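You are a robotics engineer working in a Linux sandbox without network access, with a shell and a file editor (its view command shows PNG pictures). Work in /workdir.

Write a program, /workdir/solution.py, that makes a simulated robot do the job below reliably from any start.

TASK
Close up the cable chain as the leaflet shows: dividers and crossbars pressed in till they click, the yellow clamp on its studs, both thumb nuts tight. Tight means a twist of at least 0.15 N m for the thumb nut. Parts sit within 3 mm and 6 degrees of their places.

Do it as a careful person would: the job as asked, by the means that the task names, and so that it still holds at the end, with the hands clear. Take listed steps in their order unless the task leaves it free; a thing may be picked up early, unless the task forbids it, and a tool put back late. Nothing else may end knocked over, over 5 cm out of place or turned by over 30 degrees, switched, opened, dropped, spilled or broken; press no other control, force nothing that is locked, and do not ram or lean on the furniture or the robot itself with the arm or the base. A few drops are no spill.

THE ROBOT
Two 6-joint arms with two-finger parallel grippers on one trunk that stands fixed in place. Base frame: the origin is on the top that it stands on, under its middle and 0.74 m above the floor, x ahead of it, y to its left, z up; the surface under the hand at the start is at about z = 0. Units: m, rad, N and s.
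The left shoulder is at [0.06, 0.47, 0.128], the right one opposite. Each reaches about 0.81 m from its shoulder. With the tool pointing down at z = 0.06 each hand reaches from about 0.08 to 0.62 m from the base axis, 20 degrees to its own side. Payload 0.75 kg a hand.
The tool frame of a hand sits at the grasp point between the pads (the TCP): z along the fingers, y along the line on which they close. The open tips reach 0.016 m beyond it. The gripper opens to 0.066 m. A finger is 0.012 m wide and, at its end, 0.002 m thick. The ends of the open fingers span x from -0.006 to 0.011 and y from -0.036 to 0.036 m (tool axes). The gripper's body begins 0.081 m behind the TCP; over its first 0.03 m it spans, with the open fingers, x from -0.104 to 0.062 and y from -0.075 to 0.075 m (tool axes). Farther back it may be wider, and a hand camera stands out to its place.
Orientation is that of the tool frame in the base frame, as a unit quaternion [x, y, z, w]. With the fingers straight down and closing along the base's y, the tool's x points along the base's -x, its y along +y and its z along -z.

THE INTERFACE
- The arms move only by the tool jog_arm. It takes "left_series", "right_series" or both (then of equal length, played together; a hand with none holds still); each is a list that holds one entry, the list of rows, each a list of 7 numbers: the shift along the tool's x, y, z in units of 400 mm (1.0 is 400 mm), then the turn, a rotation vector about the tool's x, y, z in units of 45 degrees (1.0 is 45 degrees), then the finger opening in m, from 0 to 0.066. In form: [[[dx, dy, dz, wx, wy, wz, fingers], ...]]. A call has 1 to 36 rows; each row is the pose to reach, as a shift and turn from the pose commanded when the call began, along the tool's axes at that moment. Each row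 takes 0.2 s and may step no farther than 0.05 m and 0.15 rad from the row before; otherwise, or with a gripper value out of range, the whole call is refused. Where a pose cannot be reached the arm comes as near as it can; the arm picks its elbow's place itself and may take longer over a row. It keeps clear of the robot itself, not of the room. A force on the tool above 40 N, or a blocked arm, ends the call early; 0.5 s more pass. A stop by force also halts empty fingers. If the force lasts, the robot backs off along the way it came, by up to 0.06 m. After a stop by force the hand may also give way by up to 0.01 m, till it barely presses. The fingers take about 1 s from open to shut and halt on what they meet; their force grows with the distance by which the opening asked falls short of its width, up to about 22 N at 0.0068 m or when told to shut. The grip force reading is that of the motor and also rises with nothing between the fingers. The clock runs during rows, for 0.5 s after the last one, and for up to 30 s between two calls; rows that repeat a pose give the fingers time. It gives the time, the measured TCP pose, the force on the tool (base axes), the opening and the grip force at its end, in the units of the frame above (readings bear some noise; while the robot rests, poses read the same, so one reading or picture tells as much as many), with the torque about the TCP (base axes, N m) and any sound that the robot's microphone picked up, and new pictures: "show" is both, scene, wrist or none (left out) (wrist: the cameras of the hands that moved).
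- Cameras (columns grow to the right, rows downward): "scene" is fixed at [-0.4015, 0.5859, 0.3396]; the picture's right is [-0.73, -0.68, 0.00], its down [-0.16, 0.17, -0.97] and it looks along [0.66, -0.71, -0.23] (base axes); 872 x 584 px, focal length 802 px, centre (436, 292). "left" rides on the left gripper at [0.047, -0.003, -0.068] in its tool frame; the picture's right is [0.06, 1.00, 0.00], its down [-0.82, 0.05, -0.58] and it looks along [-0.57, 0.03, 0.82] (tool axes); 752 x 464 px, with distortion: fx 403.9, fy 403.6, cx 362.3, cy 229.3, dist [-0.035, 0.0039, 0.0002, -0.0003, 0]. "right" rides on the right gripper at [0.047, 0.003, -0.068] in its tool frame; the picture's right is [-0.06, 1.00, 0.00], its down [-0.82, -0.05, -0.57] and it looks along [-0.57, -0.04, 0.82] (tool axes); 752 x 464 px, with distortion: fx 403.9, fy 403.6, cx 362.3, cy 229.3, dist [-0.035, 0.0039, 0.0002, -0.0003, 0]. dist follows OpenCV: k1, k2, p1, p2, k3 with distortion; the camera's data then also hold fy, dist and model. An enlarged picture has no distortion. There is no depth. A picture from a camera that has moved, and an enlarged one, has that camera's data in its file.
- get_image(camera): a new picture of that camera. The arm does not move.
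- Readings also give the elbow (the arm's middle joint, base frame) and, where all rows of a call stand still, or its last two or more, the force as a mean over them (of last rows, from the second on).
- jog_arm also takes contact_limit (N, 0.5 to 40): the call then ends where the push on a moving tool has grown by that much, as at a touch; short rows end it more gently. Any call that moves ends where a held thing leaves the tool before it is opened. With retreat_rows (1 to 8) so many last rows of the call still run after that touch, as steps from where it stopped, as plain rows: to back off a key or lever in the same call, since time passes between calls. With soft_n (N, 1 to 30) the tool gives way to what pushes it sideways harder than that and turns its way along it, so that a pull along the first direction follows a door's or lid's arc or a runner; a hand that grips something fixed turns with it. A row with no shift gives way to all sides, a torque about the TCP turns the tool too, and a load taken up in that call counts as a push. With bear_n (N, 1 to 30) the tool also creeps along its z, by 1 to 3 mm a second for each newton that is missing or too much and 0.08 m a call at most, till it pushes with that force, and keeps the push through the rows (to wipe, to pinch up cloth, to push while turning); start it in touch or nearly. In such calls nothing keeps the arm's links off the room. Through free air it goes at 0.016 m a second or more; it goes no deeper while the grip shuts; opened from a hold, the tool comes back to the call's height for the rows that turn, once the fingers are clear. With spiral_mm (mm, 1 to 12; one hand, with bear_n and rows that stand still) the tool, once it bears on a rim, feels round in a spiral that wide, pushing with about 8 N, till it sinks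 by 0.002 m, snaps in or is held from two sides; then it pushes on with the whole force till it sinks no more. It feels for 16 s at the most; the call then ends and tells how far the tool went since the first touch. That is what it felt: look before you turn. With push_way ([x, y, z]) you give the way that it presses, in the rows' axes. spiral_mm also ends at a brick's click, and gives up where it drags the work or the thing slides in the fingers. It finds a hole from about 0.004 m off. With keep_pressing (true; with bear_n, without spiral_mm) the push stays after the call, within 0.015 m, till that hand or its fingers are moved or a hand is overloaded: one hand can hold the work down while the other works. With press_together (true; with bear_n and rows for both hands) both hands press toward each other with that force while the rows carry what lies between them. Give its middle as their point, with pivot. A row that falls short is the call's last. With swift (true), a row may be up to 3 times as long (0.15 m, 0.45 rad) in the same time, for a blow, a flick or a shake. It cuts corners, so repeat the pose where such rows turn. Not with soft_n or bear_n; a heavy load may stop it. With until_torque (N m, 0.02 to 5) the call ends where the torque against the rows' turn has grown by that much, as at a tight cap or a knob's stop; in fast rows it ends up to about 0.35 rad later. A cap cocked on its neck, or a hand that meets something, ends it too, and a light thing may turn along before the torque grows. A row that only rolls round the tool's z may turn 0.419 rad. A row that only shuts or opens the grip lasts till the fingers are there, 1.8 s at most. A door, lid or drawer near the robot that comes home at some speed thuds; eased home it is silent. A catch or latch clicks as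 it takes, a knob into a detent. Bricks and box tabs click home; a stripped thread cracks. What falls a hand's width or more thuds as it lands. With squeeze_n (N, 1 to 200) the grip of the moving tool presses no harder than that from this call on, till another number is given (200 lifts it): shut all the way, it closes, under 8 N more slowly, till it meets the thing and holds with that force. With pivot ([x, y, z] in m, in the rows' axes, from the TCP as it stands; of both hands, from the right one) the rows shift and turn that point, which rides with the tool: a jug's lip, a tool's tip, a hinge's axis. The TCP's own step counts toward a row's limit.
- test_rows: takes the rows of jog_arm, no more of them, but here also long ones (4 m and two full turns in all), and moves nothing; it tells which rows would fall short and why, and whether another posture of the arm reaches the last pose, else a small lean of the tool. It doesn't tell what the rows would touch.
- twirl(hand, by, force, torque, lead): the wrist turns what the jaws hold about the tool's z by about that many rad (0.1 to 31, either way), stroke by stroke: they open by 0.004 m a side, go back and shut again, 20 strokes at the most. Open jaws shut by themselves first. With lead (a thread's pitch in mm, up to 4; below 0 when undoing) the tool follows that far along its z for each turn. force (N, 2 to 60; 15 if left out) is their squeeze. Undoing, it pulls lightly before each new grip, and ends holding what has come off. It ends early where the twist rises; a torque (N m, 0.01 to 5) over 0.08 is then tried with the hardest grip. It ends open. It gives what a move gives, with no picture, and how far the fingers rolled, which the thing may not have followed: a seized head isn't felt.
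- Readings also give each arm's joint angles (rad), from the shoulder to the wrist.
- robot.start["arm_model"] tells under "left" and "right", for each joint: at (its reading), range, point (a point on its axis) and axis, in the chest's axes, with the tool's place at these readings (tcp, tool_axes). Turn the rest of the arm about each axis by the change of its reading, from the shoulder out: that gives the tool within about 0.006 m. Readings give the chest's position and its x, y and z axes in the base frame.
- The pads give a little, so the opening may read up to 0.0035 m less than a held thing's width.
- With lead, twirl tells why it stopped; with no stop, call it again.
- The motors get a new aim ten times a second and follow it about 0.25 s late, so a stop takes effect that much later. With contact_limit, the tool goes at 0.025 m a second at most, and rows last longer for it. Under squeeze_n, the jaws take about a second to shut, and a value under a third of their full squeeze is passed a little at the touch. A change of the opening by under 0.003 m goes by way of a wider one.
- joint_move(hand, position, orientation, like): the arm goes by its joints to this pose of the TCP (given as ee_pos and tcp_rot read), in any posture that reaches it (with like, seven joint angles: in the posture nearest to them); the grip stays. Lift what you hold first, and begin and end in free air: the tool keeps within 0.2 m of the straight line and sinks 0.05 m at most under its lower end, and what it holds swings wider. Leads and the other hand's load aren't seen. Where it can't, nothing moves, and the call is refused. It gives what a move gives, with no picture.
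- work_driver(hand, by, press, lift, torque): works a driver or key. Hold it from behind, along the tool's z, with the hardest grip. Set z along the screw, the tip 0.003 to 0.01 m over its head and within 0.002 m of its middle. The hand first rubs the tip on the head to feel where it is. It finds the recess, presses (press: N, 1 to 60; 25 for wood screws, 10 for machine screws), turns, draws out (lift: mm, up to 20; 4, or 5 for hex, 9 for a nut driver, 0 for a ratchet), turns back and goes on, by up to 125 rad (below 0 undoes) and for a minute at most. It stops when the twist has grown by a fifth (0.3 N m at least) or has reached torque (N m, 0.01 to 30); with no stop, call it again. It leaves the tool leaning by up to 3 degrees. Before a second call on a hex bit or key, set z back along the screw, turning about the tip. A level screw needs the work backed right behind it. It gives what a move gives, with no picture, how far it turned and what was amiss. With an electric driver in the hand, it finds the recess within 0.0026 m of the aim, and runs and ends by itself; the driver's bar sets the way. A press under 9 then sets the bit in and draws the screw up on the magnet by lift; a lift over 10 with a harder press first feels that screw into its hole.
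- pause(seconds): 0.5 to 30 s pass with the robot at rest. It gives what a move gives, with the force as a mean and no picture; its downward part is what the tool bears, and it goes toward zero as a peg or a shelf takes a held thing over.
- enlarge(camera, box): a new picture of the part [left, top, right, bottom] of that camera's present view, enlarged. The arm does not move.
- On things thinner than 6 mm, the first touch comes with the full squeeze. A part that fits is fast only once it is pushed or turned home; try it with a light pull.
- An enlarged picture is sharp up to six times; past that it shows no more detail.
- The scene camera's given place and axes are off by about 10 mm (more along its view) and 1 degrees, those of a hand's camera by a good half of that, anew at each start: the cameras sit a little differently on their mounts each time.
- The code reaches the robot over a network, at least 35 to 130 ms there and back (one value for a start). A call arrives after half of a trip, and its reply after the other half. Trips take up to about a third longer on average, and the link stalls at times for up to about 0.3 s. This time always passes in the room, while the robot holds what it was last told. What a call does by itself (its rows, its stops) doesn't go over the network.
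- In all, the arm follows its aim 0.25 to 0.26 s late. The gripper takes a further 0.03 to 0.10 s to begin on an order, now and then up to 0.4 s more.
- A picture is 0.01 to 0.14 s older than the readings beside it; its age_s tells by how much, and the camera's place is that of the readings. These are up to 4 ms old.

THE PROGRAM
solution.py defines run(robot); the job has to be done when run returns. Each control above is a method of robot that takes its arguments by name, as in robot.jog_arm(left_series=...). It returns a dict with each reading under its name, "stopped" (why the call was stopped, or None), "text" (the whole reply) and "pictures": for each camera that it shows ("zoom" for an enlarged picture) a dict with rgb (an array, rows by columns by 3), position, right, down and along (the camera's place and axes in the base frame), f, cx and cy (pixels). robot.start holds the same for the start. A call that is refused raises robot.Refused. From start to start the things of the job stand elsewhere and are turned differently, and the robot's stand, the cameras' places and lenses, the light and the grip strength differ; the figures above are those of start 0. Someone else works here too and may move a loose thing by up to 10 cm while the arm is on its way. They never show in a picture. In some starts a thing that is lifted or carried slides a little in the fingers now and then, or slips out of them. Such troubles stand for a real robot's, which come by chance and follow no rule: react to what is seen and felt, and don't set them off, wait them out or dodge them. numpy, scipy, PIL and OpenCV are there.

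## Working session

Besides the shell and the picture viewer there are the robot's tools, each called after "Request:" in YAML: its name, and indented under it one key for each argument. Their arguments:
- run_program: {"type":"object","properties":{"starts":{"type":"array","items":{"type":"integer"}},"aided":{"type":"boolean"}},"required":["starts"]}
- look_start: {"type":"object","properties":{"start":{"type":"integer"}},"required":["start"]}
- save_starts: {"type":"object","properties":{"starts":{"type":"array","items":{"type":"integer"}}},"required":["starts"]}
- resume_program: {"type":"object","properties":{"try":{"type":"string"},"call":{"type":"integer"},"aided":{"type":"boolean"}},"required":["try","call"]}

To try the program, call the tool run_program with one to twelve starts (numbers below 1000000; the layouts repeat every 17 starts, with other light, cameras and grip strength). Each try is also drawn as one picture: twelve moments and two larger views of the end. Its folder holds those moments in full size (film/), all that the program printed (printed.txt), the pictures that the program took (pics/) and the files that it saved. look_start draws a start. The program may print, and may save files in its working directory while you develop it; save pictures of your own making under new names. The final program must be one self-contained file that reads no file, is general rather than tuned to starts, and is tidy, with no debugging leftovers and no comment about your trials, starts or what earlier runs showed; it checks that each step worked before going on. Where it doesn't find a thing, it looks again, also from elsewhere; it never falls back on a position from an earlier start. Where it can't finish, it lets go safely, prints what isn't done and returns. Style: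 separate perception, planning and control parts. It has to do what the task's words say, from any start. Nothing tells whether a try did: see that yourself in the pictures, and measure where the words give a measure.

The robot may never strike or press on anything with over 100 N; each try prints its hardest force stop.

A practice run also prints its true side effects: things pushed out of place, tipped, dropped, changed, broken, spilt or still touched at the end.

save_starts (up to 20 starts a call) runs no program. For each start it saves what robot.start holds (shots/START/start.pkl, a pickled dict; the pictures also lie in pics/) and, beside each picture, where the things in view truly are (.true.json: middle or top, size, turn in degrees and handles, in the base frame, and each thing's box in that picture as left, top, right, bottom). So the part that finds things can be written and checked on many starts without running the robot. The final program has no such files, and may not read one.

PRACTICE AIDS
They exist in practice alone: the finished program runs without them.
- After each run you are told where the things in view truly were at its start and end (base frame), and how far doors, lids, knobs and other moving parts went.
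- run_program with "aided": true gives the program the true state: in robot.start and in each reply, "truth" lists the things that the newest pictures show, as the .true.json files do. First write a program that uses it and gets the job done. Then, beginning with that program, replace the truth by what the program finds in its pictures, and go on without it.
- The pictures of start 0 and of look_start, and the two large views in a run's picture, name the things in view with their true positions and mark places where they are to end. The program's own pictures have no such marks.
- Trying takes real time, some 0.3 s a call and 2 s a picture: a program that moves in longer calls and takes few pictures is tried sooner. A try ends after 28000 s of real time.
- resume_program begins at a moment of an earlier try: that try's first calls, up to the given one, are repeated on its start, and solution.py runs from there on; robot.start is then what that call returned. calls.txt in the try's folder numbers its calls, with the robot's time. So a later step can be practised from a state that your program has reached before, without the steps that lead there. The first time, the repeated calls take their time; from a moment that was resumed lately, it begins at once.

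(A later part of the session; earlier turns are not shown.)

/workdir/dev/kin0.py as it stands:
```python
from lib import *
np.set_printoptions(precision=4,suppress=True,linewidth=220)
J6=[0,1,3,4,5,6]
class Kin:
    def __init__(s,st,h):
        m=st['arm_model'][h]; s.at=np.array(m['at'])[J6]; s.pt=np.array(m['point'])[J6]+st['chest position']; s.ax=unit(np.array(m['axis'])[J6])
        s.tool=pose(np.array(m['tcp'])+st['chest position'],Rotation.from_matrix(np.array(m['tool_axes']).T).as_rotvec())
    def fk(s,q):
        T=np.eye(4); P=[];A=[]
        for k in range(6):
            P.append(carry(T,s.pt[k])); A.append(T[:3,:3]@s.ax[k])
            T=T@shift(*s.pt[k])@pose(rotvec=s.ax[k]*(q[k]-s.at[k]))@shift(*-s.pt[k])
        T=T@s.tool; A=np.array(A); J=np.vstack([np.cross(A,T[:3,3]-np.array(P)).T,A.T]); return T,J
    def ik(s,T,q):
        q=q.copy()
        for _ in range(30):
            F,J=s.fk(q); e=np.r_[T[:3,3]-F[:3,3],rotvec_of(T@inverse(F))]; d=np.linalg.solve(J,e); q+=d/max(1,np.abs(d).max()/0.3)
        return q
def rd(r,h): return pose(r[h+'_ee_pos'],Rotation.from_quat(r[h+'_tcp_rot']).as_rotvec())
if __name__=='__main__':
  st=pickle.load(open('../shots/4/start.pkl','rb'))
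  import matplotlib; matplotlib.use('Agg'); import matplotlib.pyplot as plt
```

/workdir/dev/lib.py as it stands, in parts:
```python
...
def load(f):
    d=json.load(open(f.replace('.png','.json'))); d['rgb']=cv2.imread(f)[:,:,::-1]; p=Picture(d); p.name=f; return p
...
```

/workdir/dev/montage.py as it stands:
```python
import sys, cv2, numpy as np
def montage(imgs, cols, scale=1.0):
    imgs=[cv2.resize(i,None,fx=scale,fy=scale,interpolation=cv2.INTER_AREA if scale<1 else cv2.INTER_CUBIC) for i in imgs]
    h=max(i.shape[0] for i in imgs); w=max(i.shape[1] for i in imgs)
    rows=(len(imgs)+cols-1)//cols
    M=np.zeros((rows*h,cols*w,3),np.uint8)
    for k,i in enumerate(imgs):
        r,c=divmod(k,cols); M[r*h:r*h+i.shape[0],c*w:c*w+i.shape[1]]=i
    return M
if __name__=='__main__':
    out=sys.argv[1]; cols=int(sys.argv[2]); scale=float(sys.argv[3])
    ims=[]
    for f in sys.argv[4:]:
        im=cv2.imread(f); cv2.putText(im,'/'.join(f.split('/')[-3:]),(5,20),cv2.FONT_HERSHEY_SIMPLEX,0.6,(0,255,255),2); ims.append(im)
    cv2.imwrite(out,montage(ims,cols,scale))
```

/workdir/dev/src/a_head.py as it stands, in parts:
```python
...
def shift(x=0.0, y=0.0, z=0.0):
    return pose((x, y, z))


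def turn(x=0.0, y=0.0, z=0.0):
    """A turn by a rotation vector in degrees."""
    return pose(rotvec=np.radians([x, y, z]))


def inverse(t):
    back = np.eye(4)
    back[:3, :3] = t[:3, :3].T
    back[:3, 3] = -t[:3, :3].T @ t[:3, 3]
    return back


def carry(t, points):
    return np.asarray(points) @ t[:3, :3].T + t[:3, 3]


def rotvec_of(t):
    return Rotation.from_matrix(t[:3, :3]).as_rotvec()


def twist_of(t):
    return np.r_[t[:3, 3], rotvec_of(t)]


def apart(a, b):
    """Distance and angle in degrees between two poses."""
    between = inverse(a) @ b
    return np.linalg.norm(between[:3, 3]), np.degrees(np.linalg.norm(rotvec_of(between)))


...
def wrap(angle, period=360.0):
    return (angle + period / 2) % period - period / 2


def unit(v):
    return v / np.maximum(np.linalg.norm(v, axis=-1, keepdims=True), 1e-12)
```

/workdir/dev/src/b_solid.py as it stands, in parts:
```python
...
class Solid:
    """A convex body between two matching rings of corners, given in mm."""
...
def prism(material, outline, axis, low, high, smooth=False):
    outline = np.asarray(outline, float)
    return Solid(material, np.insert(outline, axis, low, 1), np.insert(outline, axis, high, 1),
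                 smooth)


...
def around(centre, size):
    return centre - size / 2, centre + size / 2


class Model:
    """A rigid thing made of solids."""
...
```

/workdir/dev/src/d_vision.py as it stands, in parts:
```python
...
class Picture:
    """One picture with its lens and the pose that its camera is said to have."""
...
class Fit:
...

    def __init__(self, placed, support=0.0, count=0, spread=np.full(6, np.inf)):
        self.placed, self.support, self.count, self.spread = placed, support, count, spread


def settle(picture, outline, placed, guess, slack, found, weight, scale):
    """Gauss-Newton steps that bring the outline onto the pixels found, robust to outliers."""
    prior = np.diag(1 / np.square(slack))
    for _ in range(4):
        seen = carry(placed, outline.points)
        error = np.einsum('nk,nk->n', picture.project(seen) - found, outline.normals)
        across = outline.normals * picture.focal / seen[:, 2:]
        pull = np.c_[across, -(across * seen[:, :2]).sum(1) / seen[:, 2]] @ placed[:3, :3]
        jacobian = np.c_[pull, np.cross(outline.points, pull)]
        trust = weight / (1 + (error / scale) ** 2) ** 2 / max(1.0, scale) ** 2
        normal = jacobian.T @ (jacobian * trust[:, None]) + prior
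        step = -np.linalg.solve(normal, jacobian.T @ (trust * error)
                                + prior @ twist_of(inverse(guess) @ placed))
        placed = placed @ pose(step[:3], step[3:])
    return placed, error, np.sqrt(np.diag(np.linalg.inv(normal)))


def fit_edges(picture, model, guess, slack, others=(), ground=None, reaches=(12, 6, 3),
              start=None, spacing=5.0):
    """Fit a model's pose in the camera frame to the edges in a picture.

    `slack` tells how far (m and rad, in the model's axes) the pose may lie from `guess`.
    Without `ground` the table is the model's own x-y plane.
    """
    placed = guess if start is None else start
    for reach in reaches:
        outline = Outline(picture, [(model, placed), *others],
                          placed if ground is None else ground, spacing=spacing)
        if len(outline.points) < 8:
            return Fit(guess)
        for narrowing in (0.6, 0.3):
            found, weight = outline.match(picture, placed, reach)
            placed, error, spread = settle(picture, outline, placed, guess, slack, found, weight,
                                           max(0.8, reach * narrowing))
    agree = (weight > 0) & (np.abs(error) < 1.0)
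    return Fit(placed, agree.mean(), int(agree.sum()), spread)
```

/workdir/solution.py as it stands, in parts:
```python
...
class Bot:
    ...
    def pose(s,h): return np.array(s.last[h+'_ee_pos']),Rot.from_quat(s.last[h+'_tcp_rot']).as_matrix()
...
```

View /workdir/pics/m1.png

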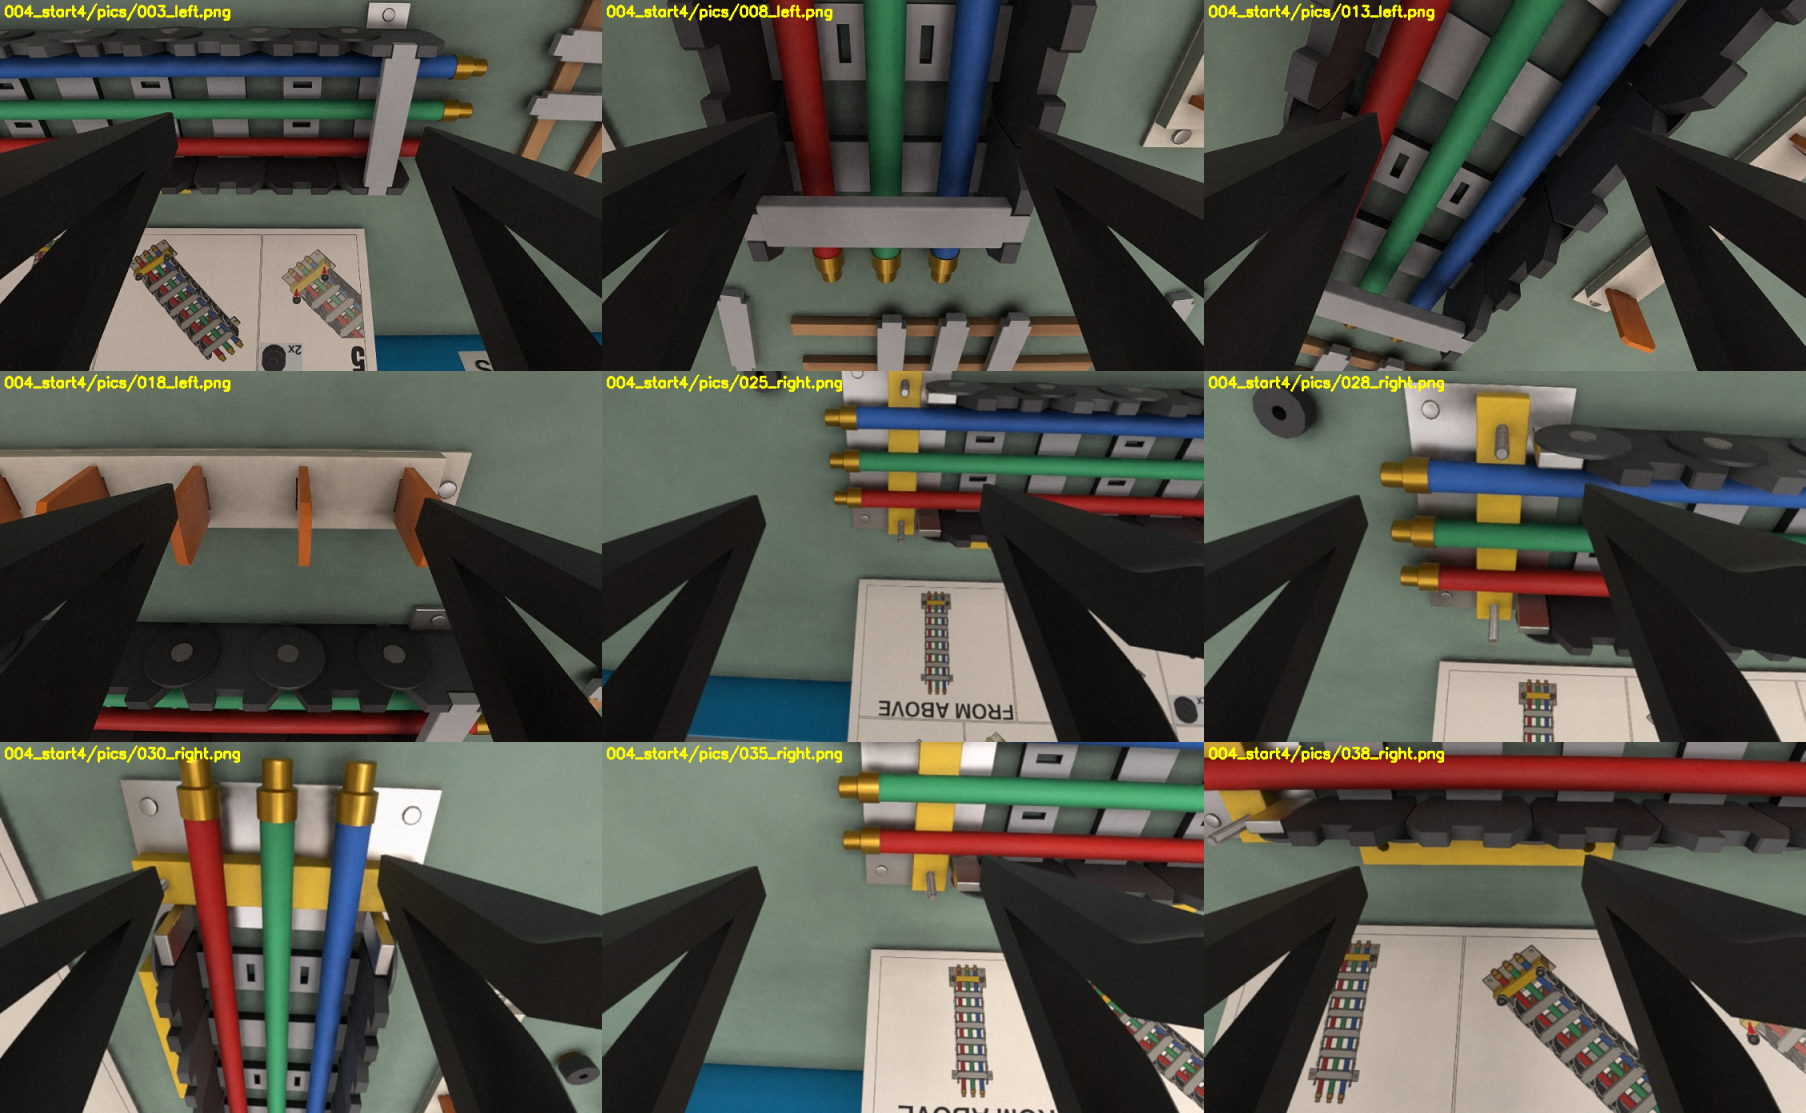

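```bash
cd /workdir/dev; python3 -c "
from lib import *
for s in range(17):
    T={}
    for c in ('scene','left','right'):
        for t in json.load(open(f'../shots/{s}/pics/000_{c}.true.json')) if isinstance(json.load(open(f'../shots/{s}/pics/000_{c}.true.json')),list) else json.load(open(f'../shots/{s}/pics/000_{c}.true.json'))['things']:
            T[(t['name'],tuple(t['centre']))]=t
    T=list(T.values()); d=[t['centre'] for t in T if t['name']=='hose divider']
    O=np.array([d[0][0]+.15,round((np.mean(d,0)[1]-0.025)/.05)*.05+.025,0])
    f=lambda t:'(%d,%d,%d|%d)'%(*np.round((np.array(t['centre'])-O)*1000),t['yaw'])
    st=pickle.load(open(f'../shots/{s}/start.pkl','rb'))
    print(s,O[:2]*1000,len(d),'L',*[f(t) for t in T if 'leaf' in t['name']],'C',*[f(t) for t in T if 'clamp' in t['name']],'N',*[f(t) for t in T if 'nut' in t['name']],np.array(st['chest position'])*1000)
    if s==0:
        for n in ('leaf','clamp','nut','divider','crossbar'): print('   ',[t for t in T if n in t['name']][0])
"; python3 - <<'E'
import pickle
st=pickle.load(open('/workdir/shots/0/start.pkl','rb'))
print([k for k in st]); print(st['arm_model']['left'])
E
```

```text
0 [355. -25.] 6 L (241,16,133|-87) C (-101,-416,9|-126) N (98,-15,8|101) (56,-240,9|-167) [  0.1  -0.  128.2]
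    {'name': 'cable chain leaflet', 'centre': [0.596, -0.009, 0.133], 'size': [0.42, 0.193, 0.265], 'yaw': -87.0, 'tilt': 0, 'foot_top_z': [0.0, 0.265], 'box': [457, 159, 756, 474]}
    {'name': 'hose clamp', 'centre': [0.254, -0.441, 0.009], 'size': [0.024, 0.144, 0.018], 'yaw': -126.0, 'tilt': 0, 'foot_top_z': [0.0, 0.018]}
    {'name': 'thumb nut', 'centre': [0.453, -0.04, 0.008], 'size': [0.024, 0.024, 0.016], 'yaw': 101.0, 'tilt': 0, 'foot_top_z': [0.0, 0.016], 'box': [704, 93, 751, 131]}
    {'name': 'hose divider', 'centre': [0.205, 0.085, 0.026], 'size': [0.026, 0.004, 0.044], 'yaw': 0.0, 'tilt': 0, 'foot_top_z': [0.004, 0.048]}
    {'name': 'crossbar', 'centre': [0.136, 0.229, 0.004], 'size': [0.022, 0.114, 0.008], 'yaw': 34.0, 'tilt': 0, 'foot_top_z': [0.0, 0.008]}
1 [355.  25.] 6 L (203,-69,133|-90) C (-256,-307,9|-81) N (27,-323,8|81) (-85,-294,8|-156) [  0.3  -0.1 128.1]
2 [305. -25.] 6 L (221,0,133|-88) C (-203,-256,9|-128) N (3,-345,8|-35) (-92,-99,8|-129) [ -0.2   0.1 128. ]
3 [405.  25.] 6 L (202,-49,133|-92) C (-17,-401,9|-56) N (-243,-102,8|117) [ -0.2   0.  128. ]
4 [355.  25.] 6 L (236,-49,133|-90) C (72,-84,9|0) N (-63,-318,8|-153) (-237,-64,8|-16) [  0.1   0.  128.1]
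5 [405. -25.] 6 L (209,-73,133|-96) C (-173,-224,9|117) N (-289,50,8|146) (-308,-213,8|-167) [ -0.1   0.1 128.1]
6 [405.  25.] 6 L (193,-1,133|-84) C (-167,-273,9|5) N (-109,38,8|-90) (-91,-152,8|20) [  0.1   0.  128.1]
7 [355. -25.] 6 L C (-185,-318,9|172) N (54,-342,8|-16) (-150,-195,8|9) [  0.  -0. 128.]
8 [405. 125.] 6 L (239,-25,133|-90) C (-285,-306,9|62) N (82,-35,8|-88) (14,-362,8|-150) [ -0.   -0.  128.1]
9 [405.  75.] 6 L (200,-103,133|-84) C (-175,-263,9|-16) N (-8,-305,8|-55) (-2,-423,8|15) [  0.1   0.  128.2]
10 [305. -75.] 6 L (236,7,133|-91) C (-90,-262,9|-164) N (75,-16,8|-8) (30,-310,8|-176) [ -0.    0.1 127.9]
11 [405. -25.] 6 L (230,-26,133|-88) C (78,-381,9|159) N (-74,-300,8|-158) (-75,-381,8|131) [ -0.   -0.  127.8]
12 [305.  25.] 6 L (202,-135,133|-95) C (-86,-418,9|39) N (135,-433,8|-75) (-234,-71,8|128) [  0.1   0.  127.9]
13 [355.  25.] 6 L (235,-96,133|-89) C (-1,-346,9|-51) N (-94,-281,8|166) (-283,-112,8|166) [ -0.    0.1 128.3]
14 [405. -75.] 6 L C (-270,-190,9|-175) N (-31,-389,8|135) (-227,-49,8|106) [ -0.1  -0.2 128. ]
15 [405.  25.] 6 L (215,-9,133|-91) C (-195,-283,9|-75) N (-86,-29,8|50) (51,-381,8|102) [  0.  -0. 128.]
16 [305.  75.] 6 L (245,-66,133|-89) C (141,-374,9|-160) N (65,-310,8|99) (89,-102,8|-125) [ -0.2  -0.  128.1]
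['stopped', 'text', 'time_s', 'left_ee_pos', 'left_tcp_rot', 'left_wrist_force', 'left_moment', 'left_finger_gap', 'left_finger_force', 'left_joint angles', 'left_elbow', 'right_ee_pos', 'right_tcp_rot', 'right_wrist_force', 'right_moment', 'right_finger_gap', 'right_finger_force', 'right_joint angles', 'right_elbow', 'chest position', 'chest axes', 'pictures', 'arm_model']
{'at': [0.94614, 0.53145, 0.0, 0.79046, 0.00035, 1.83452, 0.94457], 'range': [[-3.05433, 3.05433], [-1.81514, 1.22173], [0.0, 0.0], [0.03491, 3.10669], [-3.05433, 3.05433], [-1.8326, 2.19911], [-3.05433, 3.05433]], 'point': [[0.06, 0.47, -0.048], [0.06, 0.47, 0.0], [0.06, 0.47, 0.0], [0.1789, 0.305, 0.2285], [0.2923, 0.1478, 0.2778], [0.349, 0.0692, 0.3024], [0.348, 0.0704, 0.1977]], 'axis': [[0.0, 0.0, -1.0], [0.8112, 0.5848, 0.0], [0.0, 0.0, 0.0], [0.8112, 0.5848, 0.0], [-0.5668, 0.7861, -0.2464], [0.8112, 0.5848, -0.0003], [0.0089, -0.0118, 0.9999]], 'slides': [False, False, False, False, False, False, False], 'tcp': [0.3473, 0.0716, 0.1027], 'tool_axes': [[-1.0, 0.0007, 0.0081], [0.0008, 0.9999, 0.0118], [-0.0081, 0.0118, -0.9999]]}
```

```bash
cd /workdir/dev; python3 t5.py | grep -E "^(left|right)"; python3 - <<'E'
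import pickle
L=pickle.load(open('/workdir/runs/008_start4/log.pkl','rb'))
print(L[3][3]['text']); print({k:v for k,v in L[3][3].items() if k!='text'})
E
cd ..; python3 dev/montage.py pics/m1.png 3 0.8 runs/005_start4/pics/{007,010,011,025,031,034,043}_zoom.png runs/005_start4/pics/{042,050}_right.png
```

```text
left dq deg [ 0.19 -0.63  0.82 -0.01 -0.92 -2.99] mount [ 0.67 -0.29  1.4 ] [ 0.1  -0.07  0.12] flex [-0.    0.01]
right dq deg [ 1.13  0.43 -0.51 -3.07  0.01 -1.89] mount [0.91 0.56 0.28] [-0.11 -0.14 -0.08] flex [ 0.01 -0.  ]
time_s: 6.9
left_ee_pos: [0.35, 0.0596, 0.0895]
left_tcp_rot: [-0.707, 0.707, -0.001, -0.001]
left_wrist_force: [-3.1, 3.0, 1.1]
left_moment: [0.09, -0.03, 0.0]
left_finger_gap: 0.0661
left_finger_force: 0.0
left_joint angles: [0.955, 0.555, 0.0, 1.227, 0.003, 1.356, 2.525]
left_elbow: [0.1801, 0.2999, 0.3521]
right_ee_pos: [0.3015, -0.4197, 0.2478]
right_tcp_rot: [0.0, 1.0, 0.005, -0.004]
right_wrist_force: [7.9, 2.3, 5.1]
right_moment: [-0.11, 0.08, -0.05]
right_finger_gap: 0.0661
right_finger_force: 0.1
right_joint angles: [0.195, -0.367, 0.0, 1.876, 0.012, 1.637, 0.195]
right_elbow: [0.009, -0.4799, 0.4291]
left joints allow a turn about the tool's z of: [5.585, -0.524]
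chest position: [0.0001, 0.0, 0.1281]
chest axes: [[1.0, 0.0, 0.0], [0.0, 1.0, 0.0], [0.0, 0.0, 1.0]]
{'stopped': None, 'time_s': 6.9, 'left_ee_pos': [0.35, 0.0596, 0.0895], 'left_tcp_rot': [-0.707, 0.707, -0.001, -0.001], 'left_wrist_force': [-3.1, 3.0, 1.1], 'left_moment': [0.09, -0.03, 0.0], 'left_finger_gap': 0.0661, 'left_finger_force': 0.0, 'left_joint angles': [0.955, 0.555, 0.0, 1.227, 0.003, 1.356, 2.525], 'left_elbow': [0.1801, 0.2999, 0.3521], 'right_ee_pos': [0.3015, -0.4197, 0.2478], 'right_tcp_rot': [0.0, 1.0, 0.005, -0.004], 'right_wrist_force': [7.9, 2.3, 5.1], 'right_moment': [-0.11, 0.08, -0.05], 'right_finger_gap': 0.0661, 'right_finger_force': 0.1, 'right_joint angles': [0.195, -0.367, 0.0, 1.876, 0.012, 1.637, 0.195], 'right_elbow': [0.009, -0.4799, 0.4291], "left joints allow a turn about the tool's z of": [5.585, -0.524], 'chest position': [0.0001, 0.0, 0.1281], 'chest axes': [[1.0, 0.0, 0.0], [0.0, 1.0, 0.0], [0.0, 0.0, 1.0]], 'truth': [{'name': 'hose clamp', 'centre': [0.427, -0.059, 0.009], 'size': [0.024, 0.144, 0.018], 'yaw': 0.0, 'tilt': 0, 'foot_top_z': [0.0, 0.018]}, {'name': 'hose divider', 'centre': [0.205, 0.135, 0.026], 'size': [0.026, 0.004, 0.044], 'yaw': 0.0, 'tilt': 0, 'foot_top_z': [0.004, 0.048]}, {'name': 'hose divider', 'centre': [0.205, 0.091, 0.026], 'size': [0.026, 0.004, 0.044], 'yaw': 0.0, 'tilt': 0, 'foot_top_z': [0.004, 0.048]}, {'name': 'hose divider', 'centre': [0.205, 0.047, 0.026], 'size': [0.026, 0.004, 0.044], 'yaw': 0.0, 'tilt': 0, 'foot_top_z': [0.004, 0.048]}, {'name': 'hose divider', 'centre': [0.205, 0.003, 0.026], 'size': [0.026, 0.004, 0.044], 'yaw': 0.0, 'tilt': 0, 'foot_top_z': [0.004, 0.048]}, {'name': 'hose divider', 'centre': [0.205, -0.041, 0.026], 'size': [0.026, 0.004, 0.044], 'yaw': 0.0, 'tilt': 0, 'foot_top_z':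 [0.004, 0.048]}, {'name': 'hose divider', 'centre': [0.205, -0.085, 0.026], 'size': [0.026, 0.004, 0.044], 'yaw': 0.0, 'tilt': 0, 'foot_top_z': [0.004, 0.048]}, {'name': 'crossbar', 'centre': [0.126, 0.343, 0.004], 'size': [0.022, 0.114, 0.008], 'yaw': 11.0, 'tilt': 0, 'foot_top_z': [0.0, 0.008]}, {'name': 'crossbar', 'centre': [0.259, 0.356, 0.012], 'size': [0.022, 0.114, 0.008], 'yaw': 0.0, 'tilt': 0, 'foot_top_z': [0.008, 0.016]}, {'name': 'crossbar', 'centre': [0.306, 0.356, 0.012], 'size': [0.022, 0.114, 0.008], 'yaw': -2.0, 'tilt': 0, 'foot_top_z': [0.008, 0.016]}, {'name': 'crossbar', 'centre': [0.352, 0.358, 0.012], 'size': [0.022, 0.114, 0.008], 'yaw': -1.0, 'tilt': 0, 'foot_top_z': [0.008, 0.016]}, {'name': 'crossbar', 'centre': [0.476, 0.34, 0.004], 'size': [0.022, 0.114, 0.008], 'yaw': -10.0, 'tilt': 0, 'foot_top_z': [0.0, 0.008]}, {'name': 'thumb nut', 'centre': [0.292, -0.293, 0.008], 'size': [0.024, 0.024, 0.016], 'yaw': -153.0, 'tilt': 0, 'foot_top_z': [0.0, 0.016]}, {'name': 'thumb nut', 'centre': [0.118, -0.039, 0.008], 'size': [0.024, 0.024, 0.016], 'yaw': -16.0, 'tilt': 0, 'foot_top_z': [0.0, 0.016]}, {'name': 'cable chain leaflet', 'centre': [0.591, -0.024, 0.133], 'size': [0.42, 0.193, 0.265], 'yaw': -90.0, 'tilt': 0, 'foot_top_z': [0.0, 0.265]}]}
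```

View /workdir/pics/m1.png

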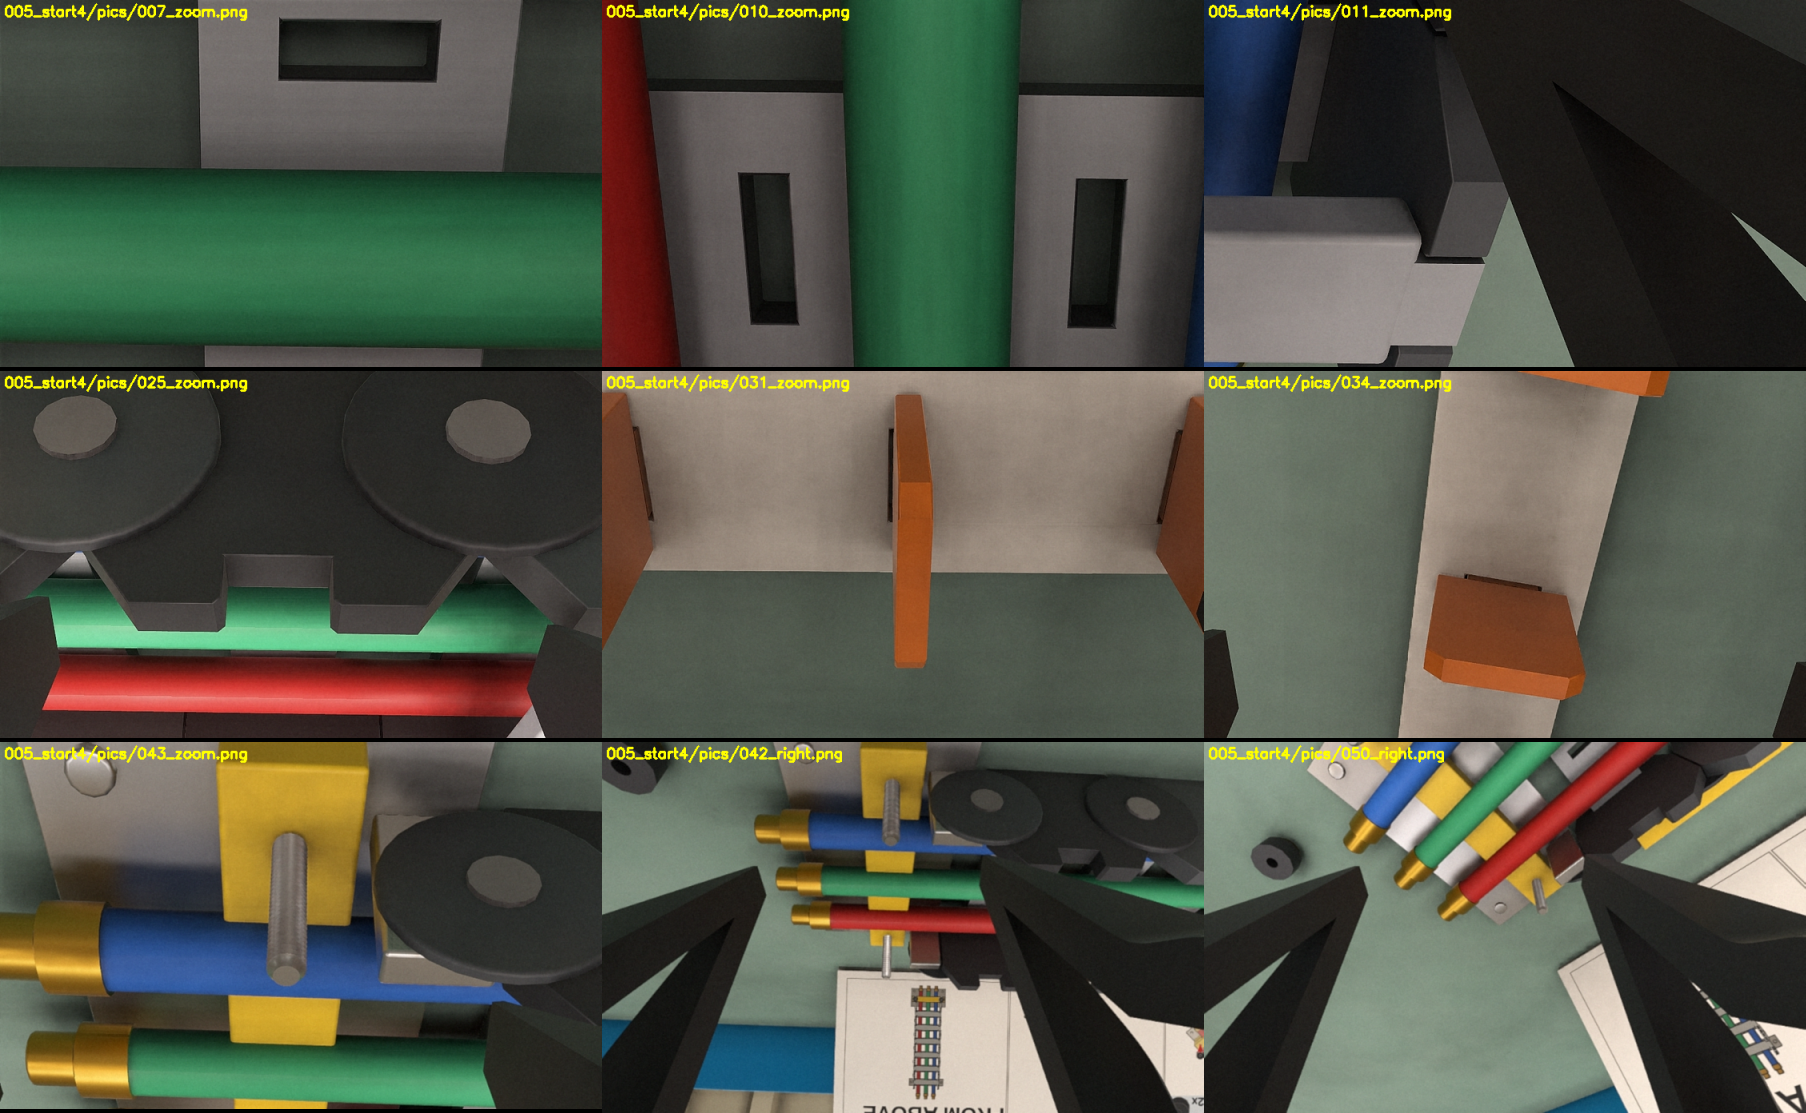

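```bash
cd /workdir/dev; cat > src/c_models.py <<'E'
# The station is the chain with its hoses and end plate, and the rack in front of it. Its frame
# lies on the table under the middle of the chain, x across the chain and y along it. Sizes: mm.
PITCH = 60
OPEN_LINKS = (90, 30, -30, -90, -150)
CLOSED_LINK = 150
SLOTS = [(x, y) for y in (90, -30, -150) for x in (17, -17)]
RACK_X = -150
RACK_PLACES = (110, 66, 22, -22, -66, -110)
STUDS = [(-58, -215), (58, -215)]
STUD_TOP = 48
WALL_TOP = 54


def link_solids(y):
    solids = [box('floor', (-50, 50), around(y, 30), (2, 8))]
    for s in (-1, 1):
        side = [(-19.5, 0), (19.5, 0), (29.8, 14.4), (29.8, 39.6), (25.2, 46), (-25.2, 46),
                (-29.8, 39.6), (-29.8, 14.4)]
        solids.append(prism('plate', np.add(side, (y, 0)), 0, s * 50, s * 57))
        for t in (-1, 1):
            tooth = np.array([(7.5, 46), (25.2, 46), (19.5, 54), (8.5, 54), (7.5, 53)]) * (t, 1)
            solids.append(prism('plate', tooth + (y, 0), 0, s * 50, s * 57))
        solids.append(rod('plate', (y - PITCH / 2, 25), 21, 0, s * 57, s * 58.8))
        solids.append(rod('pin', (y - PITCH / 2, 25), 6, 0, s * 58.8, s * 60, 12))
    return solids


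def station_model():
    solids = [solid for y in (CLOSED_LINK, *OPEN_LINKS) for solid in link_solids(y)]
    solids += [box('hole', around(x, 5.1), around(y, 15), (7, 8.01)) for x, y in SLOTS]
    for colour, x in (('blue', -34), ('green', 0), ('red', 34)):
        solids.append(rod(colour, (x, 16), 8, 1, -250, 200))
        for y, s in ((200, 1), (-250, -1)):
            solids.append(rod('brass', (x, 16), 8.8, 1, y, y + s * 12))
            solids.append(rod('brass', (x, 16), 6.3, 1, y + s * 12, y + s * 24))
    for s, stud in zip((-1, 1), STUDS):
        solids += [rod('stud', stud, 3, 2, 15.6, 47.6, 12),
                   box('steel', (s * 57, s * 74.5), around(CLOSED_LINK, 29), (0, 4.4)),
                   box('steel', (s * 50.3, s * 56.5), (-200, -181), (3, 39.7)),
                   box('grey', (s * 49, s * 57), around(CLOSED_LINK, 14.2), (46, 53.6))]
    return Model(solids + [
        box('grey', (-49, 49), around(CLOSED_LINK, 21.8), (46.4, 53.6)),
        box('yellow', (-72, 72), around(-215, 24), (3, 15.6)),
        box('steel', (-75, 75), (-262, -181), (0, 3)),
        box('rack', around(RACK_X, 34), (-125, 125), (3, 11)),
        box('rack', around(RACK_X, 34), (-139, 139), (0, 3)),
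        box('shade', (-50, 50), (-181, 165), (-1, 0.05))])


def fingers_model(gap):
    """Both fingers in the hand's frame at an opening in m."""
    half, solids = gap / 2 / MM, []
    for s in (-1, 1):
        tip = [(-2.55, 0, 16), (7.55, 0, 16), (7.55, 1.5, 16), (-2.55, 1.5, 16)]
        root = [(-22.9, 5.66, -40), (18.3, 5.66, -40), (18.3, 27.1, -40), (-22.9, 27.1, -40)]
        solids.append(Solid('finger', *(np.add(ring, (0, half, 0)) * (1, s, 1)
                                        for ring in (tip, root))))
        solids.append(box('unknown', (-30, 22), (s * (half + 5), s * (half + 60)), (-47, -37)))
    return Model(solids)


STATION = station_model()
FINGERTIP = np.array([2.5, 0, 16]) * MM

# Each loose part has its frame in its middle, with z up when it is fitted.
DIVIDER = Model([
    prism('orange', [(-13, -15), (13, -15), (13, 19), (10, 22), (-10, 22), (-13, 19)], 1, -2, 2),
    box('orange', (-7, 7), (-2, 2), (-22, -15))])
CROSSBAR = Model([box('grey', (-10.9, 10.9), (-49, 49), (-3.7, 3.7)),
                  box('grey', (-7.1, 7.1), (49, 57), (-3.8, 3.8)),
                  box('grey', (-7.1, 7.1), (-57, -49), (-3.8, 3.8))])
CLAMP = Model([box('yellow', (-12, 12), (-72, 72), (-9, 9))]
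              + [rod('hole', (0, y), 3.5, 2, 8, 9.01, 16) for y in (-58, 58)])
NUT = Model([rod('nut', (0, 0), 12, 2, -2, 8, 12), rod('brass', (0, 0), 6, 2, -8, -2, 12),
             rod('hole', (0, 0), 3.5, 2, 7, 8.01, 12)])


E
cat > src/e_arm.py <<'E'
# ======================================================================================
# Control: kinematics, calibration and moves
# ======================================================================================

SIDES = ('left', 'right')
MOVING_JOINTS = [0, 1, 3, 4, 5, 6]
DOWN = np.diag([-1.0, 1.0, -1.0, 1.0])
WIDE_OPEN = 0.066


class Kinematics:
    """An arm's chain of joints as the robot describes it."""

    def __init__(self, description, chest):
        self.rest, self.limits, points, axes = (np.array(description[key])[MOVING_JOINTS]
                                                for key in ('at', 'range', 'point', 'axis'))
        self.points, self.axes = points + chest, unit(axes)
        self.skews = np.cross(np.eye(3), self.axes[:, None])
        tool = Rotation.from_matrix(np.array(description['tool_axes']).T)
        self.tool = pose(np.add(description['tcp'], chest), tool.as_rotvec())

    def forward(self, joints):
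        """The tool's pose and its Jacobian in the base frame."""
        t, step, points, axes = np.eye(4), np.eye(4), np.zeros((6, 3)), np.zeros((6, 3))
        for k, (angle, skew) in enumerate(zip(joints - self.rest, self.skews)):
            points[k], axes[k] = carry(t, self.points[k]), t[:3, :3] @ self.axes[k]
            step[:3, :3] = np.eye(3) + np.sin(angle) * skew + (1 - np.cos(angle)) * skew @ skew
            step[:3, 3] = self.points[k] - step[:3, :3] @ self.points[k]
            t = t @ step
        t = t @ self.tool
        return t, np.vstack([np.cross(axes, t[:3, 3] - points).T, axes.T])

    def solve(self, target, joints):
        """The joint angles next to the given ones that come closest to the target."""
        joints = joints.copy()
        for _ in range(25):
            reached, jacobian = self.forward(joints)
            miss = np.r_[target[:3, 3] - reached[:3, 3], rotvec_of(target @ inverse(reached))]
            if np.abs(miss).max() < 1e-5:
                break
            step = np.linalg.solve(jacobian.T @ jacobian + 1e-6 * np.eye(6), jacobian.T @ miss)
            joints += step / max(1.0, np.abs(step).max() / 0.5)
        return joints

    def posture(self, target):
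        """Joint angles for a pose with the elbow up, or None if it is out of reach."""
        way = target[:3, 3] - self.points[0]
        rest_way = self.tool[:3, 3] - self.points[0]
        swing = wrap(np.arctan2(way[1], way[0]) - np.arctan2(rest_way[1], rest_way[0]), 2 * np.pi)
        joints = np.array([self.rest[0] + swing * self.axes[0, 2], 0.4, 1.2, 0.0, 1.5, 0.0])
        roll = rotvec_of(inverse(self.forward(joints)[0]) @ target)[2]
        joints[5] = roll * np.sign(self.axes[5] @ self.tool[:3, 2])
        joints = self.solve(target, joints)
        joints[5] = wrap(joints[5], 2 * np.pi)
        distance, angle = apart(self.forward(joints)[0], target)
        inside = np.all((joints > self.limits[:, 0] + 0.08) & (joints < self.limits[:, 1] - 0.08))
        return joints if inside and distance < MM and angle < 0.5 else None


class Calibration:
    """A Kalman filter for the station's true pose and for what each arm misreads.

    An arm's errors are six joint offsets, the give of shoulder and elbow under their load, and
    a small displacement of the hand on the wrist.
    """

    ARM_DOUBT = np.r_[[0.035] * 6, 0.015, 0.015, [1.2 * MM] * 3, [0.006] * 3]
    STATION_DOUBT = np.array([0.03, 0.03, 0.002, 0.003, 0.003, 0.1])
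    DRIFT = np.r_[[0.001] * 6, 0, 0, [0.3 * MM] * 3, [0.0005] * 3]
    SLOT = {'left': slice(6, 20), 'right': slice(20, 34)}

    def __init__(self, kinematics):
        self.kinematics = kinematics
        self.state = np.zeros(34)
        self.doubt = np.diag(np.r_[self.STATION_DOUBT, self.ARM_DOUBT, self.ARM_DOUBT] ** 2)
        self.first_guess = None
        self.last_joints = {}

    @property
    def station(self):
        return self.first_guess @ pose(self.state[:3], self.state[3:6])

    def hand(self, side, joints):
        """Where the hand truly is at these joint readings, and how that depends on the state."""
        errors, arm = self.state[self.SLOT[side]], self.kinematics[side]
        load = -arm.forward(joints)[1][2, 1:3]
        tool, jacobian = arm.forward(joints + errors[:6] + np.r_[0, errors[6:8] * load, 0, 0, 0])
        change = np.zeros((6, len(self.state)))
        change[:, self.SLOT[side]] = np.c_[jacobian, jacobian[:, 1:3] * load,
                                           np.kron(np.eye(2), tool[:3, :3])]
        return tool @ pose(errors[8:11], errors[11:]), change

    def joints(self, side, hand, near):
        """The joint readings at which the hand truly has this pose."""
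        arm, joints = self.kinematics[side], near
        for _ in range(3):
            error = inverse(self.hand(side, joints)[0]) @ arm.forward(joints)[0]
            joints = arm.solve(hand @ error, joints)
        return joints

    def _expect(self, side, joints, point):
        """The station's pose in the hand's frame, and its change with the state about a point."""
        hand, change = self.hand(side, joints)
        station = self.station
        at_point = change[:3] + np.cross(change[3:].T, carry(station, point) - hand[:3, 3]).T
        change = -np.vstack([station[:3, :3].T @ at_point, station[:3, :3].T @ change[3:]])
        change[:, :6] = np.eye(6)
        change[:3, 3:6] = np.cross(np.eye(3), point).T
        return inverse(hand) @ station, change

    def learn(self, side, joints, seen, doubt):
        """Take in the station's pose as seen from the hand, with that sighting's covariance."""
        travel = np.abs(joints - self.last_joints.get(side, joints)).max()
        self.last_joints[side] = joints
        slot = self.SLOT[side]
        self.doubt[slot, slot] += np.diag(self.DRIFT ** 2) * min(0.1 + 2 * travel, 1.0)
        before = self.state.copy()
        for _ in range(3):
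            expected, change = self._expect(side, joints, np.zeros(3))
            miss = twist_of(inverse(expected) @ seen) + change @ (self.state - before)
            gain = self.doubt @ change.T @ np.linalg.inv(change @ self.doubt @ change.T + doubt)
            self.state = before + gain @ miss
        self.doubt = self.doubt - gain @ change @ self.doubt


class Arm:
    """One arm's readings and moves. Poses given to it are true poses of the hand.

    Friction makes each joint stop short of its command, by an amount that depends on the way
    it came from. `lag` is the running estimate of command minus reading.
    """

    SAG = np.array([0.0, -0.0035, 0.0025, 0.0, -0.0105, 0.0])
    FRICTION = np.array([0.0045, 0.0165, 0.0075, 0.013, 0.0045, 0.013])
    RUN_UP = np.array([0.016, -0.046, -0.024, 0.036, 0.02, 0.036])

    def __init__(self, robot, side, calibration):
        self.robot, self.side, self.calibration = robot, side, calibration
        self.kinematics = calibration.kinematics[side]
        self.lag = self.SAG.copy()
        self.opening = WIDE_OPEN
        self.read(robot.start)

    def read(self, reply):
        self.reply = reply
        tool = pose(reply[self.side + '_ee_pos'],
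                    Rotation.from_quat(reply[self.side + '_tcp_rot']).as_rotvec())
        angles = np.array(reply[self.side + '_joint angles'])[MOVING_JOINTS]
        self.joints = self.kinematics.solve(tool, angles)
        self.gap = reply[self.side + '_finger_gap']
        self.force = np.array(reply[self.side + '_wrist_force'])

    @property
    def hand(self):
        return self.calibration.hand(self.side, self.joints)[0]

    @property
    def command(self):
        return self.joints + self.lag

    def joints_for(self, hand, near=None):
        near = self.joints if near is None else near
        return self.calibration.joints(self.side, hand, near)

    def play(self, commands, pressing=False, **options):
        """Run through joint commands, one a row."""
        back = inverse(self.kinematics.forward(self.command)[0])
        twists = [twist_of(back @ self.kinematics.forward(c)[0]) for c in commands]
        rows = [[*(t[:3] / 0.4).tolist(), *(t[3:] / (np.pi / 4)).tolist(), float(self.opening)]
                for t in twists]
        self.read(self.robot.jog_arm(**{self.side + '_series': [rows]}, **options))
        self.lag = commands[-1] - self.joints
        if self.reply['stopped']:
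            self.lag = self.SAG.copy()
        elif not pressing:
            self.lag = np.clip(self.lag, self.SAG - 1.6 * self.FRICTION,
                               self.SAG + 1.6 * self.FRICTION)
        return self.reply

    def line(self, start, end, step):
        """Joint commands that lead the tool in a straight line, starting and ending gently."""
        a, b = self.kinematics.forward(start)[0], self.kinematics.forward(end)[0]
        length = np.linalg.norm(b[:3, 3] - a[:3, 3])
        sweep = np.abs(end - start)
        count = int(np.ceil(1.5 * max(length / step, (sweep[0] + sweep[3] + sweep[5]) / 0.13,
                                      apart(a, b)[1] / 7.5, 0.1)))
        commands = []
        for share in np.arange(1, count + 1) / count:
            share = share * share * (3 - 2 * share)
            joints = start + share * (end - start)
            target = self.kinematics.forward(joints)[0]
            target[:3, 3] = a[:3, 3] + share * (b[:3, 3] - a[:3, 3])
            commands.append(self.kinematics.solve(target, joints))
        return commands

    def move(self, *hands, step=0.045, **options):
        """Go through the given poses in straight lines. Tells whether the move ran to its end."""
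        commands, joints, command = [], self.joints, self.command
        for hand in hands:
            near = self.kinematics.posture(hand) if apart(hand, self.hand)[1] > 20 else None
            goal = self.joints_for(hand, joints if near is None else near)
            lag = np.clip(command - joints + 2 * (goal - joints), self.SAG - self.FRICTION,
                          self.SAG + self.FRICTION)
            commands += self.line(command, goal + lag, step)
            joints, command = goal, goal + lag
        commands.append(command)
        while commands:
            count = min(len(commands), 36)
            while np.abs(commands[count - 1] - self.command)[[0, 3, 5]].sum() > 2.8:
                count -= 1
            part, commands = commands[:count], commands[count:]
            if self.play(part, **{**options, **({'show': 'none'} if commands else {})})['stopped']:
                return False
        return True

    def grip(self, opening, **options):
        self.opening = opening
        return self.play([self.command] * 2, **options)

    def approach(self, hand, **options):
        """Come to a nearby pose with a short run-up, so that friction acts alike each time."""
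        goal = self.joints_for(hand) + self.lag_after_run_up
        shares = (0.5, 1.0, 1.0, 0.7, 0.4, 0.2, 0.08, 0.0, 0.0)
        self.play([goal + share * self.RUN_UP for share in shares], **options)
        self.lag_after_run_up = self.lag.copy()


E
cat > build.py <<'E'
import glob,sys,os
D=os.path.dirname(os.path.abspath(__file__))
text=''.join(open(f).read() for f in sorted(glob.glob(D+'/src/*.py')))
for f in sys.argv[1:]: text+='\n\n'+open(D+'/'+f).read()
open(D+'/../solution.py','w').write(text.rstrip()+'\n')
compile(text,'solution.py','exec'); print('built',len(text.splitlines()))
E
cat > spy.py <<'E'
import pickle
np.set_printoptions(precision=2,suppress=True,linewidth=220)
def tw(t): v=twist_of(t); return np.r_[v[:3]*1000,np.degrees(v[3:])]
class Spy:
    def __init__(s,r): s._r=r; s.start=r.start; s.Refused=r.Refused; s.log=[]; s.last=r.start
    def __getattr__(s,name):
        def call(**kw):
            r=getattr(s._r,name)(**kw); s.last=r
            s.log.append((name,kw,{k:v for k,v in r.items() if k!='pictures'}))
            return r
        return call
    def save(s): pickle.dump(s.log,open('log.pkl','wb'))
def extra(r):
    return ' | '.join(l for l in r['text'].split('\n') if not l.startswith(('left_','right_','chest','time_s','left joints','right joints')))
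E
python3 - <<'E'
import re
s=open('/workdir/dev/src/d_vision.py').read()
s=s.replace("return placed, error, np.sqrt(np.diag(np.linalg.inv(normal)))","return placed, error, np.linalg.inv(normal)")
s=s.replace("""    def __init__(self, placed, support=0.0, count=0, spread=np.full(6, np.inf)):
        self.placed, self.support, self.count, self.spread = placed, support, count, spread""","""    def __init__(self, placed, support=0.0, count=0, doubt=np.eye(6)):
        self.placed, self.support, self.count, self.doubt = placed, support, count, doubt""")
s=s.replace("placed, error, spread = settle(picture, outline, placed, guess, slack, found, weight,\n                                           max","placed, error, doubt = settle(picture, outline, placed, guess, slack, found, weight,\n                                          max").replace("int(agree.sum()), spread)","int(agree.sum()), doubt)")
open('/workdir/dev/src/d_vision.py','w').write(s)
E
cat > x1.py <<'E'
def nominal(h):
    s=1 if h=='left' else -1
    ax=np.column_stack([[0.06*s,0.9982,0],[-0.8165,0.049*s,-0.575],[-0.574,0.0345*s,0.818]])
    return pose((0.047,-0.003*s,-0.0676),Rotation.from_matrix(ax).as_rotvec())
def find_mount(p,h,gap):
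    g=inverse(nominal(h)); best=None; M=fingers_model(gap)
    for d in [(0,0,0),(6,0,0),(-6,0,0),(0,6,0),(0,-6,0),(0,0,8),(0,0,-8)]:
        r=fit_edges(p,M,g,[.008]*3+[.006]*3,ground=g@shift(0,0,.2)@turn(180,0,0),reaches=(30,12,5,3),start=shift(*np.array(d)*MM)@g,spacing=3)
        if best is None or r.count>best.count: best=r
    return best
def down(x,y,z,yaw=0): return shift(x*MM,y*MM,z*MM)@turn(z=yaw)@DOWN@shift(*-FINGERTIP)
class X:
    def __init__(s,robot,W):
        s.robot=robot; st=robot.start
        am=st.get('arm_model') or pickle.load(open('/workdir/shots/4/start.pkl','rb'))['arm_model']
        s.cal=Calibration({h:Kinematics(am[h],st['chest position']) for h in SIDES}); s.cal.first_guess=W
        s.arms={h:Arm(robot,h,s.cal) for h in SIDES}; s.T={}
        for a in s.arms.values(): a.lag_after_run_up=a.SAG-a.FRICTION*np.sign(a.RUN_UP)
    def pic(s,h): 
        r=s.arms[h].reply
        return Picture(r['pictures'][h] if h in r.get('pictures',{}) else s.robot.get_image(camera=h)['pictures'][h])
    def mount(s,h):
        p=s.pic(h); r=find_mount(p,h,s.arms[h].gap); s.T[h]=r.placed; print('mount',h,tw(nominal(h)@r.placed),round(r.support,2),r.count)
    def look(s,h,others=(),first=False,p=None):
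        a=s.arms[h]; p=p or s.pic(h); T=s.T[h]; g=T@inverse(a.hand)@s.cal.station
        oth=[(fingers_model(a.gap),T)]+[(m,T@t) for m,t in others]; best=None
        for d in ([(0,0,0),(4,0,0),(-4,0,0),(0,4,0),(0,-4,0),(0,0,4),(0,0,-4)] if first else [(0,0,0)]):
            r=fit_edges(p,STATION,g,[.03]*3+[.1]*3,others=oth,reaches=(30,16,8,4,3) if first else (12,5,3),start=turn(*d)@g)
            if best is None or r.count>best.count: best=r
        e0=tw(inverse(a.hand)@s.cal.station@inverse(best.placed)@T)
        s.cal.learn(h,a.joints,inverse(T)@best.placed,best.doubt*4)
        print('look',h,round(best.support,2),best.count,'miss',e0,'after',tw(inverse(a.hand)@s.cal.station@inverse(best.placed)@T))
        return p
    def at(s,h): return inverse(s.cal.station)@s.arms[h].hand
    def tip(s,h): return carry(s.at(h),FINGERTIP)*1000
    def err(s,h,target):
        H=s.at(h); return np.r_[(carry(H,FINGERTIP)-carry(target,FINGERTIP))*1000,np.degrees(rotvec_of(H@inverse(target)))]
    def fine(s,h,target,n=6,tol=0.25,verbose=True):
        for k in range(n):
            s.arms[h].approach(s.cal.station@target); e=s.err(h,target)
            if verbose: print('  fine',e,s.arms[h].lag*1000)
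            if np.abs(e[:2]).max()<tol and abs(e[2])<0.6: break
E
cat > e1.py <<'E'
def run(robot):
    robot=Spy(robot)
    try: go(robot)
    finally: robot.save()
def go(robot):
    d=np.array([t['centre'] for t in robot.start['truth'] if 'divider' in t['name']])
    x=X(robot,shift(d[0,0]+.15,d[:,1].mean(),0)); L,R=x.arms['left'],x.arms['right']; S=lambda: x.cal.station
    R.move(down(330,-420,200,0),show='wrist'); x.mount('right')
    L.move(S()@down(-150,200,200,0),show='wrist'); x.mount('left')
    L.move(S()@down(-40,60,150,0),show='wrist'); x.look('left',first=True)
    L.move(S()@down(-20,60,110,-90),show='wrist'); x.look('left')
    L.opening=0.024
    L.move(S()@down(-150,110,70,0),show='wrist'); x.look('left')
    x.fine('left',down(-150,110,55,0),tol=0)
    x.look('left')
    L.move(S()@down(-150,110,22,0),step=0.015); print(x.err('left',down(-150,110,22,0)))
    x.fine('left',down(-150,110,22,0)); x.look('left')
    L.grip(0.0,show='wrist'); print('grip',L.gap,L.reply['left_finger_force'],x.tip('left'),extra(L.reply))
    L.move(S()@down(-150,110,90,0),step=0.015,show='wrist'); print('up',L.gap,L.force,x.tip('left'),extra(L.reply))
    robot.enlarge(camera='left',box=[262,60,462,260])
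    L.move(S()@down(-80,0,170,0),show='wrist')
    t=S()@shift(-0.080,-0.075,0.150)@turn(z=90)@DOWN@turn(y=-45)@shift(*-FINGERTIP)
    print(R.kinematics.posture(t))
    R.move(S()@down(-80,-250,170,90),t,show='both'); print(extra(R.reply))
    robot.enlarge(camera='right',box=[176,0,576,250])
E
python3 build.py spy.py x1.py e1.py
```

```text
built 778
```

```bash
cd /workdir/dev; sed -i 's/shift(-0.080,-0.075,0.150)/shift(-0.080,-0.115,0.120)/' e1.py; python3 build.py spy.py x1.py e1.py
```

```text
built 778
```

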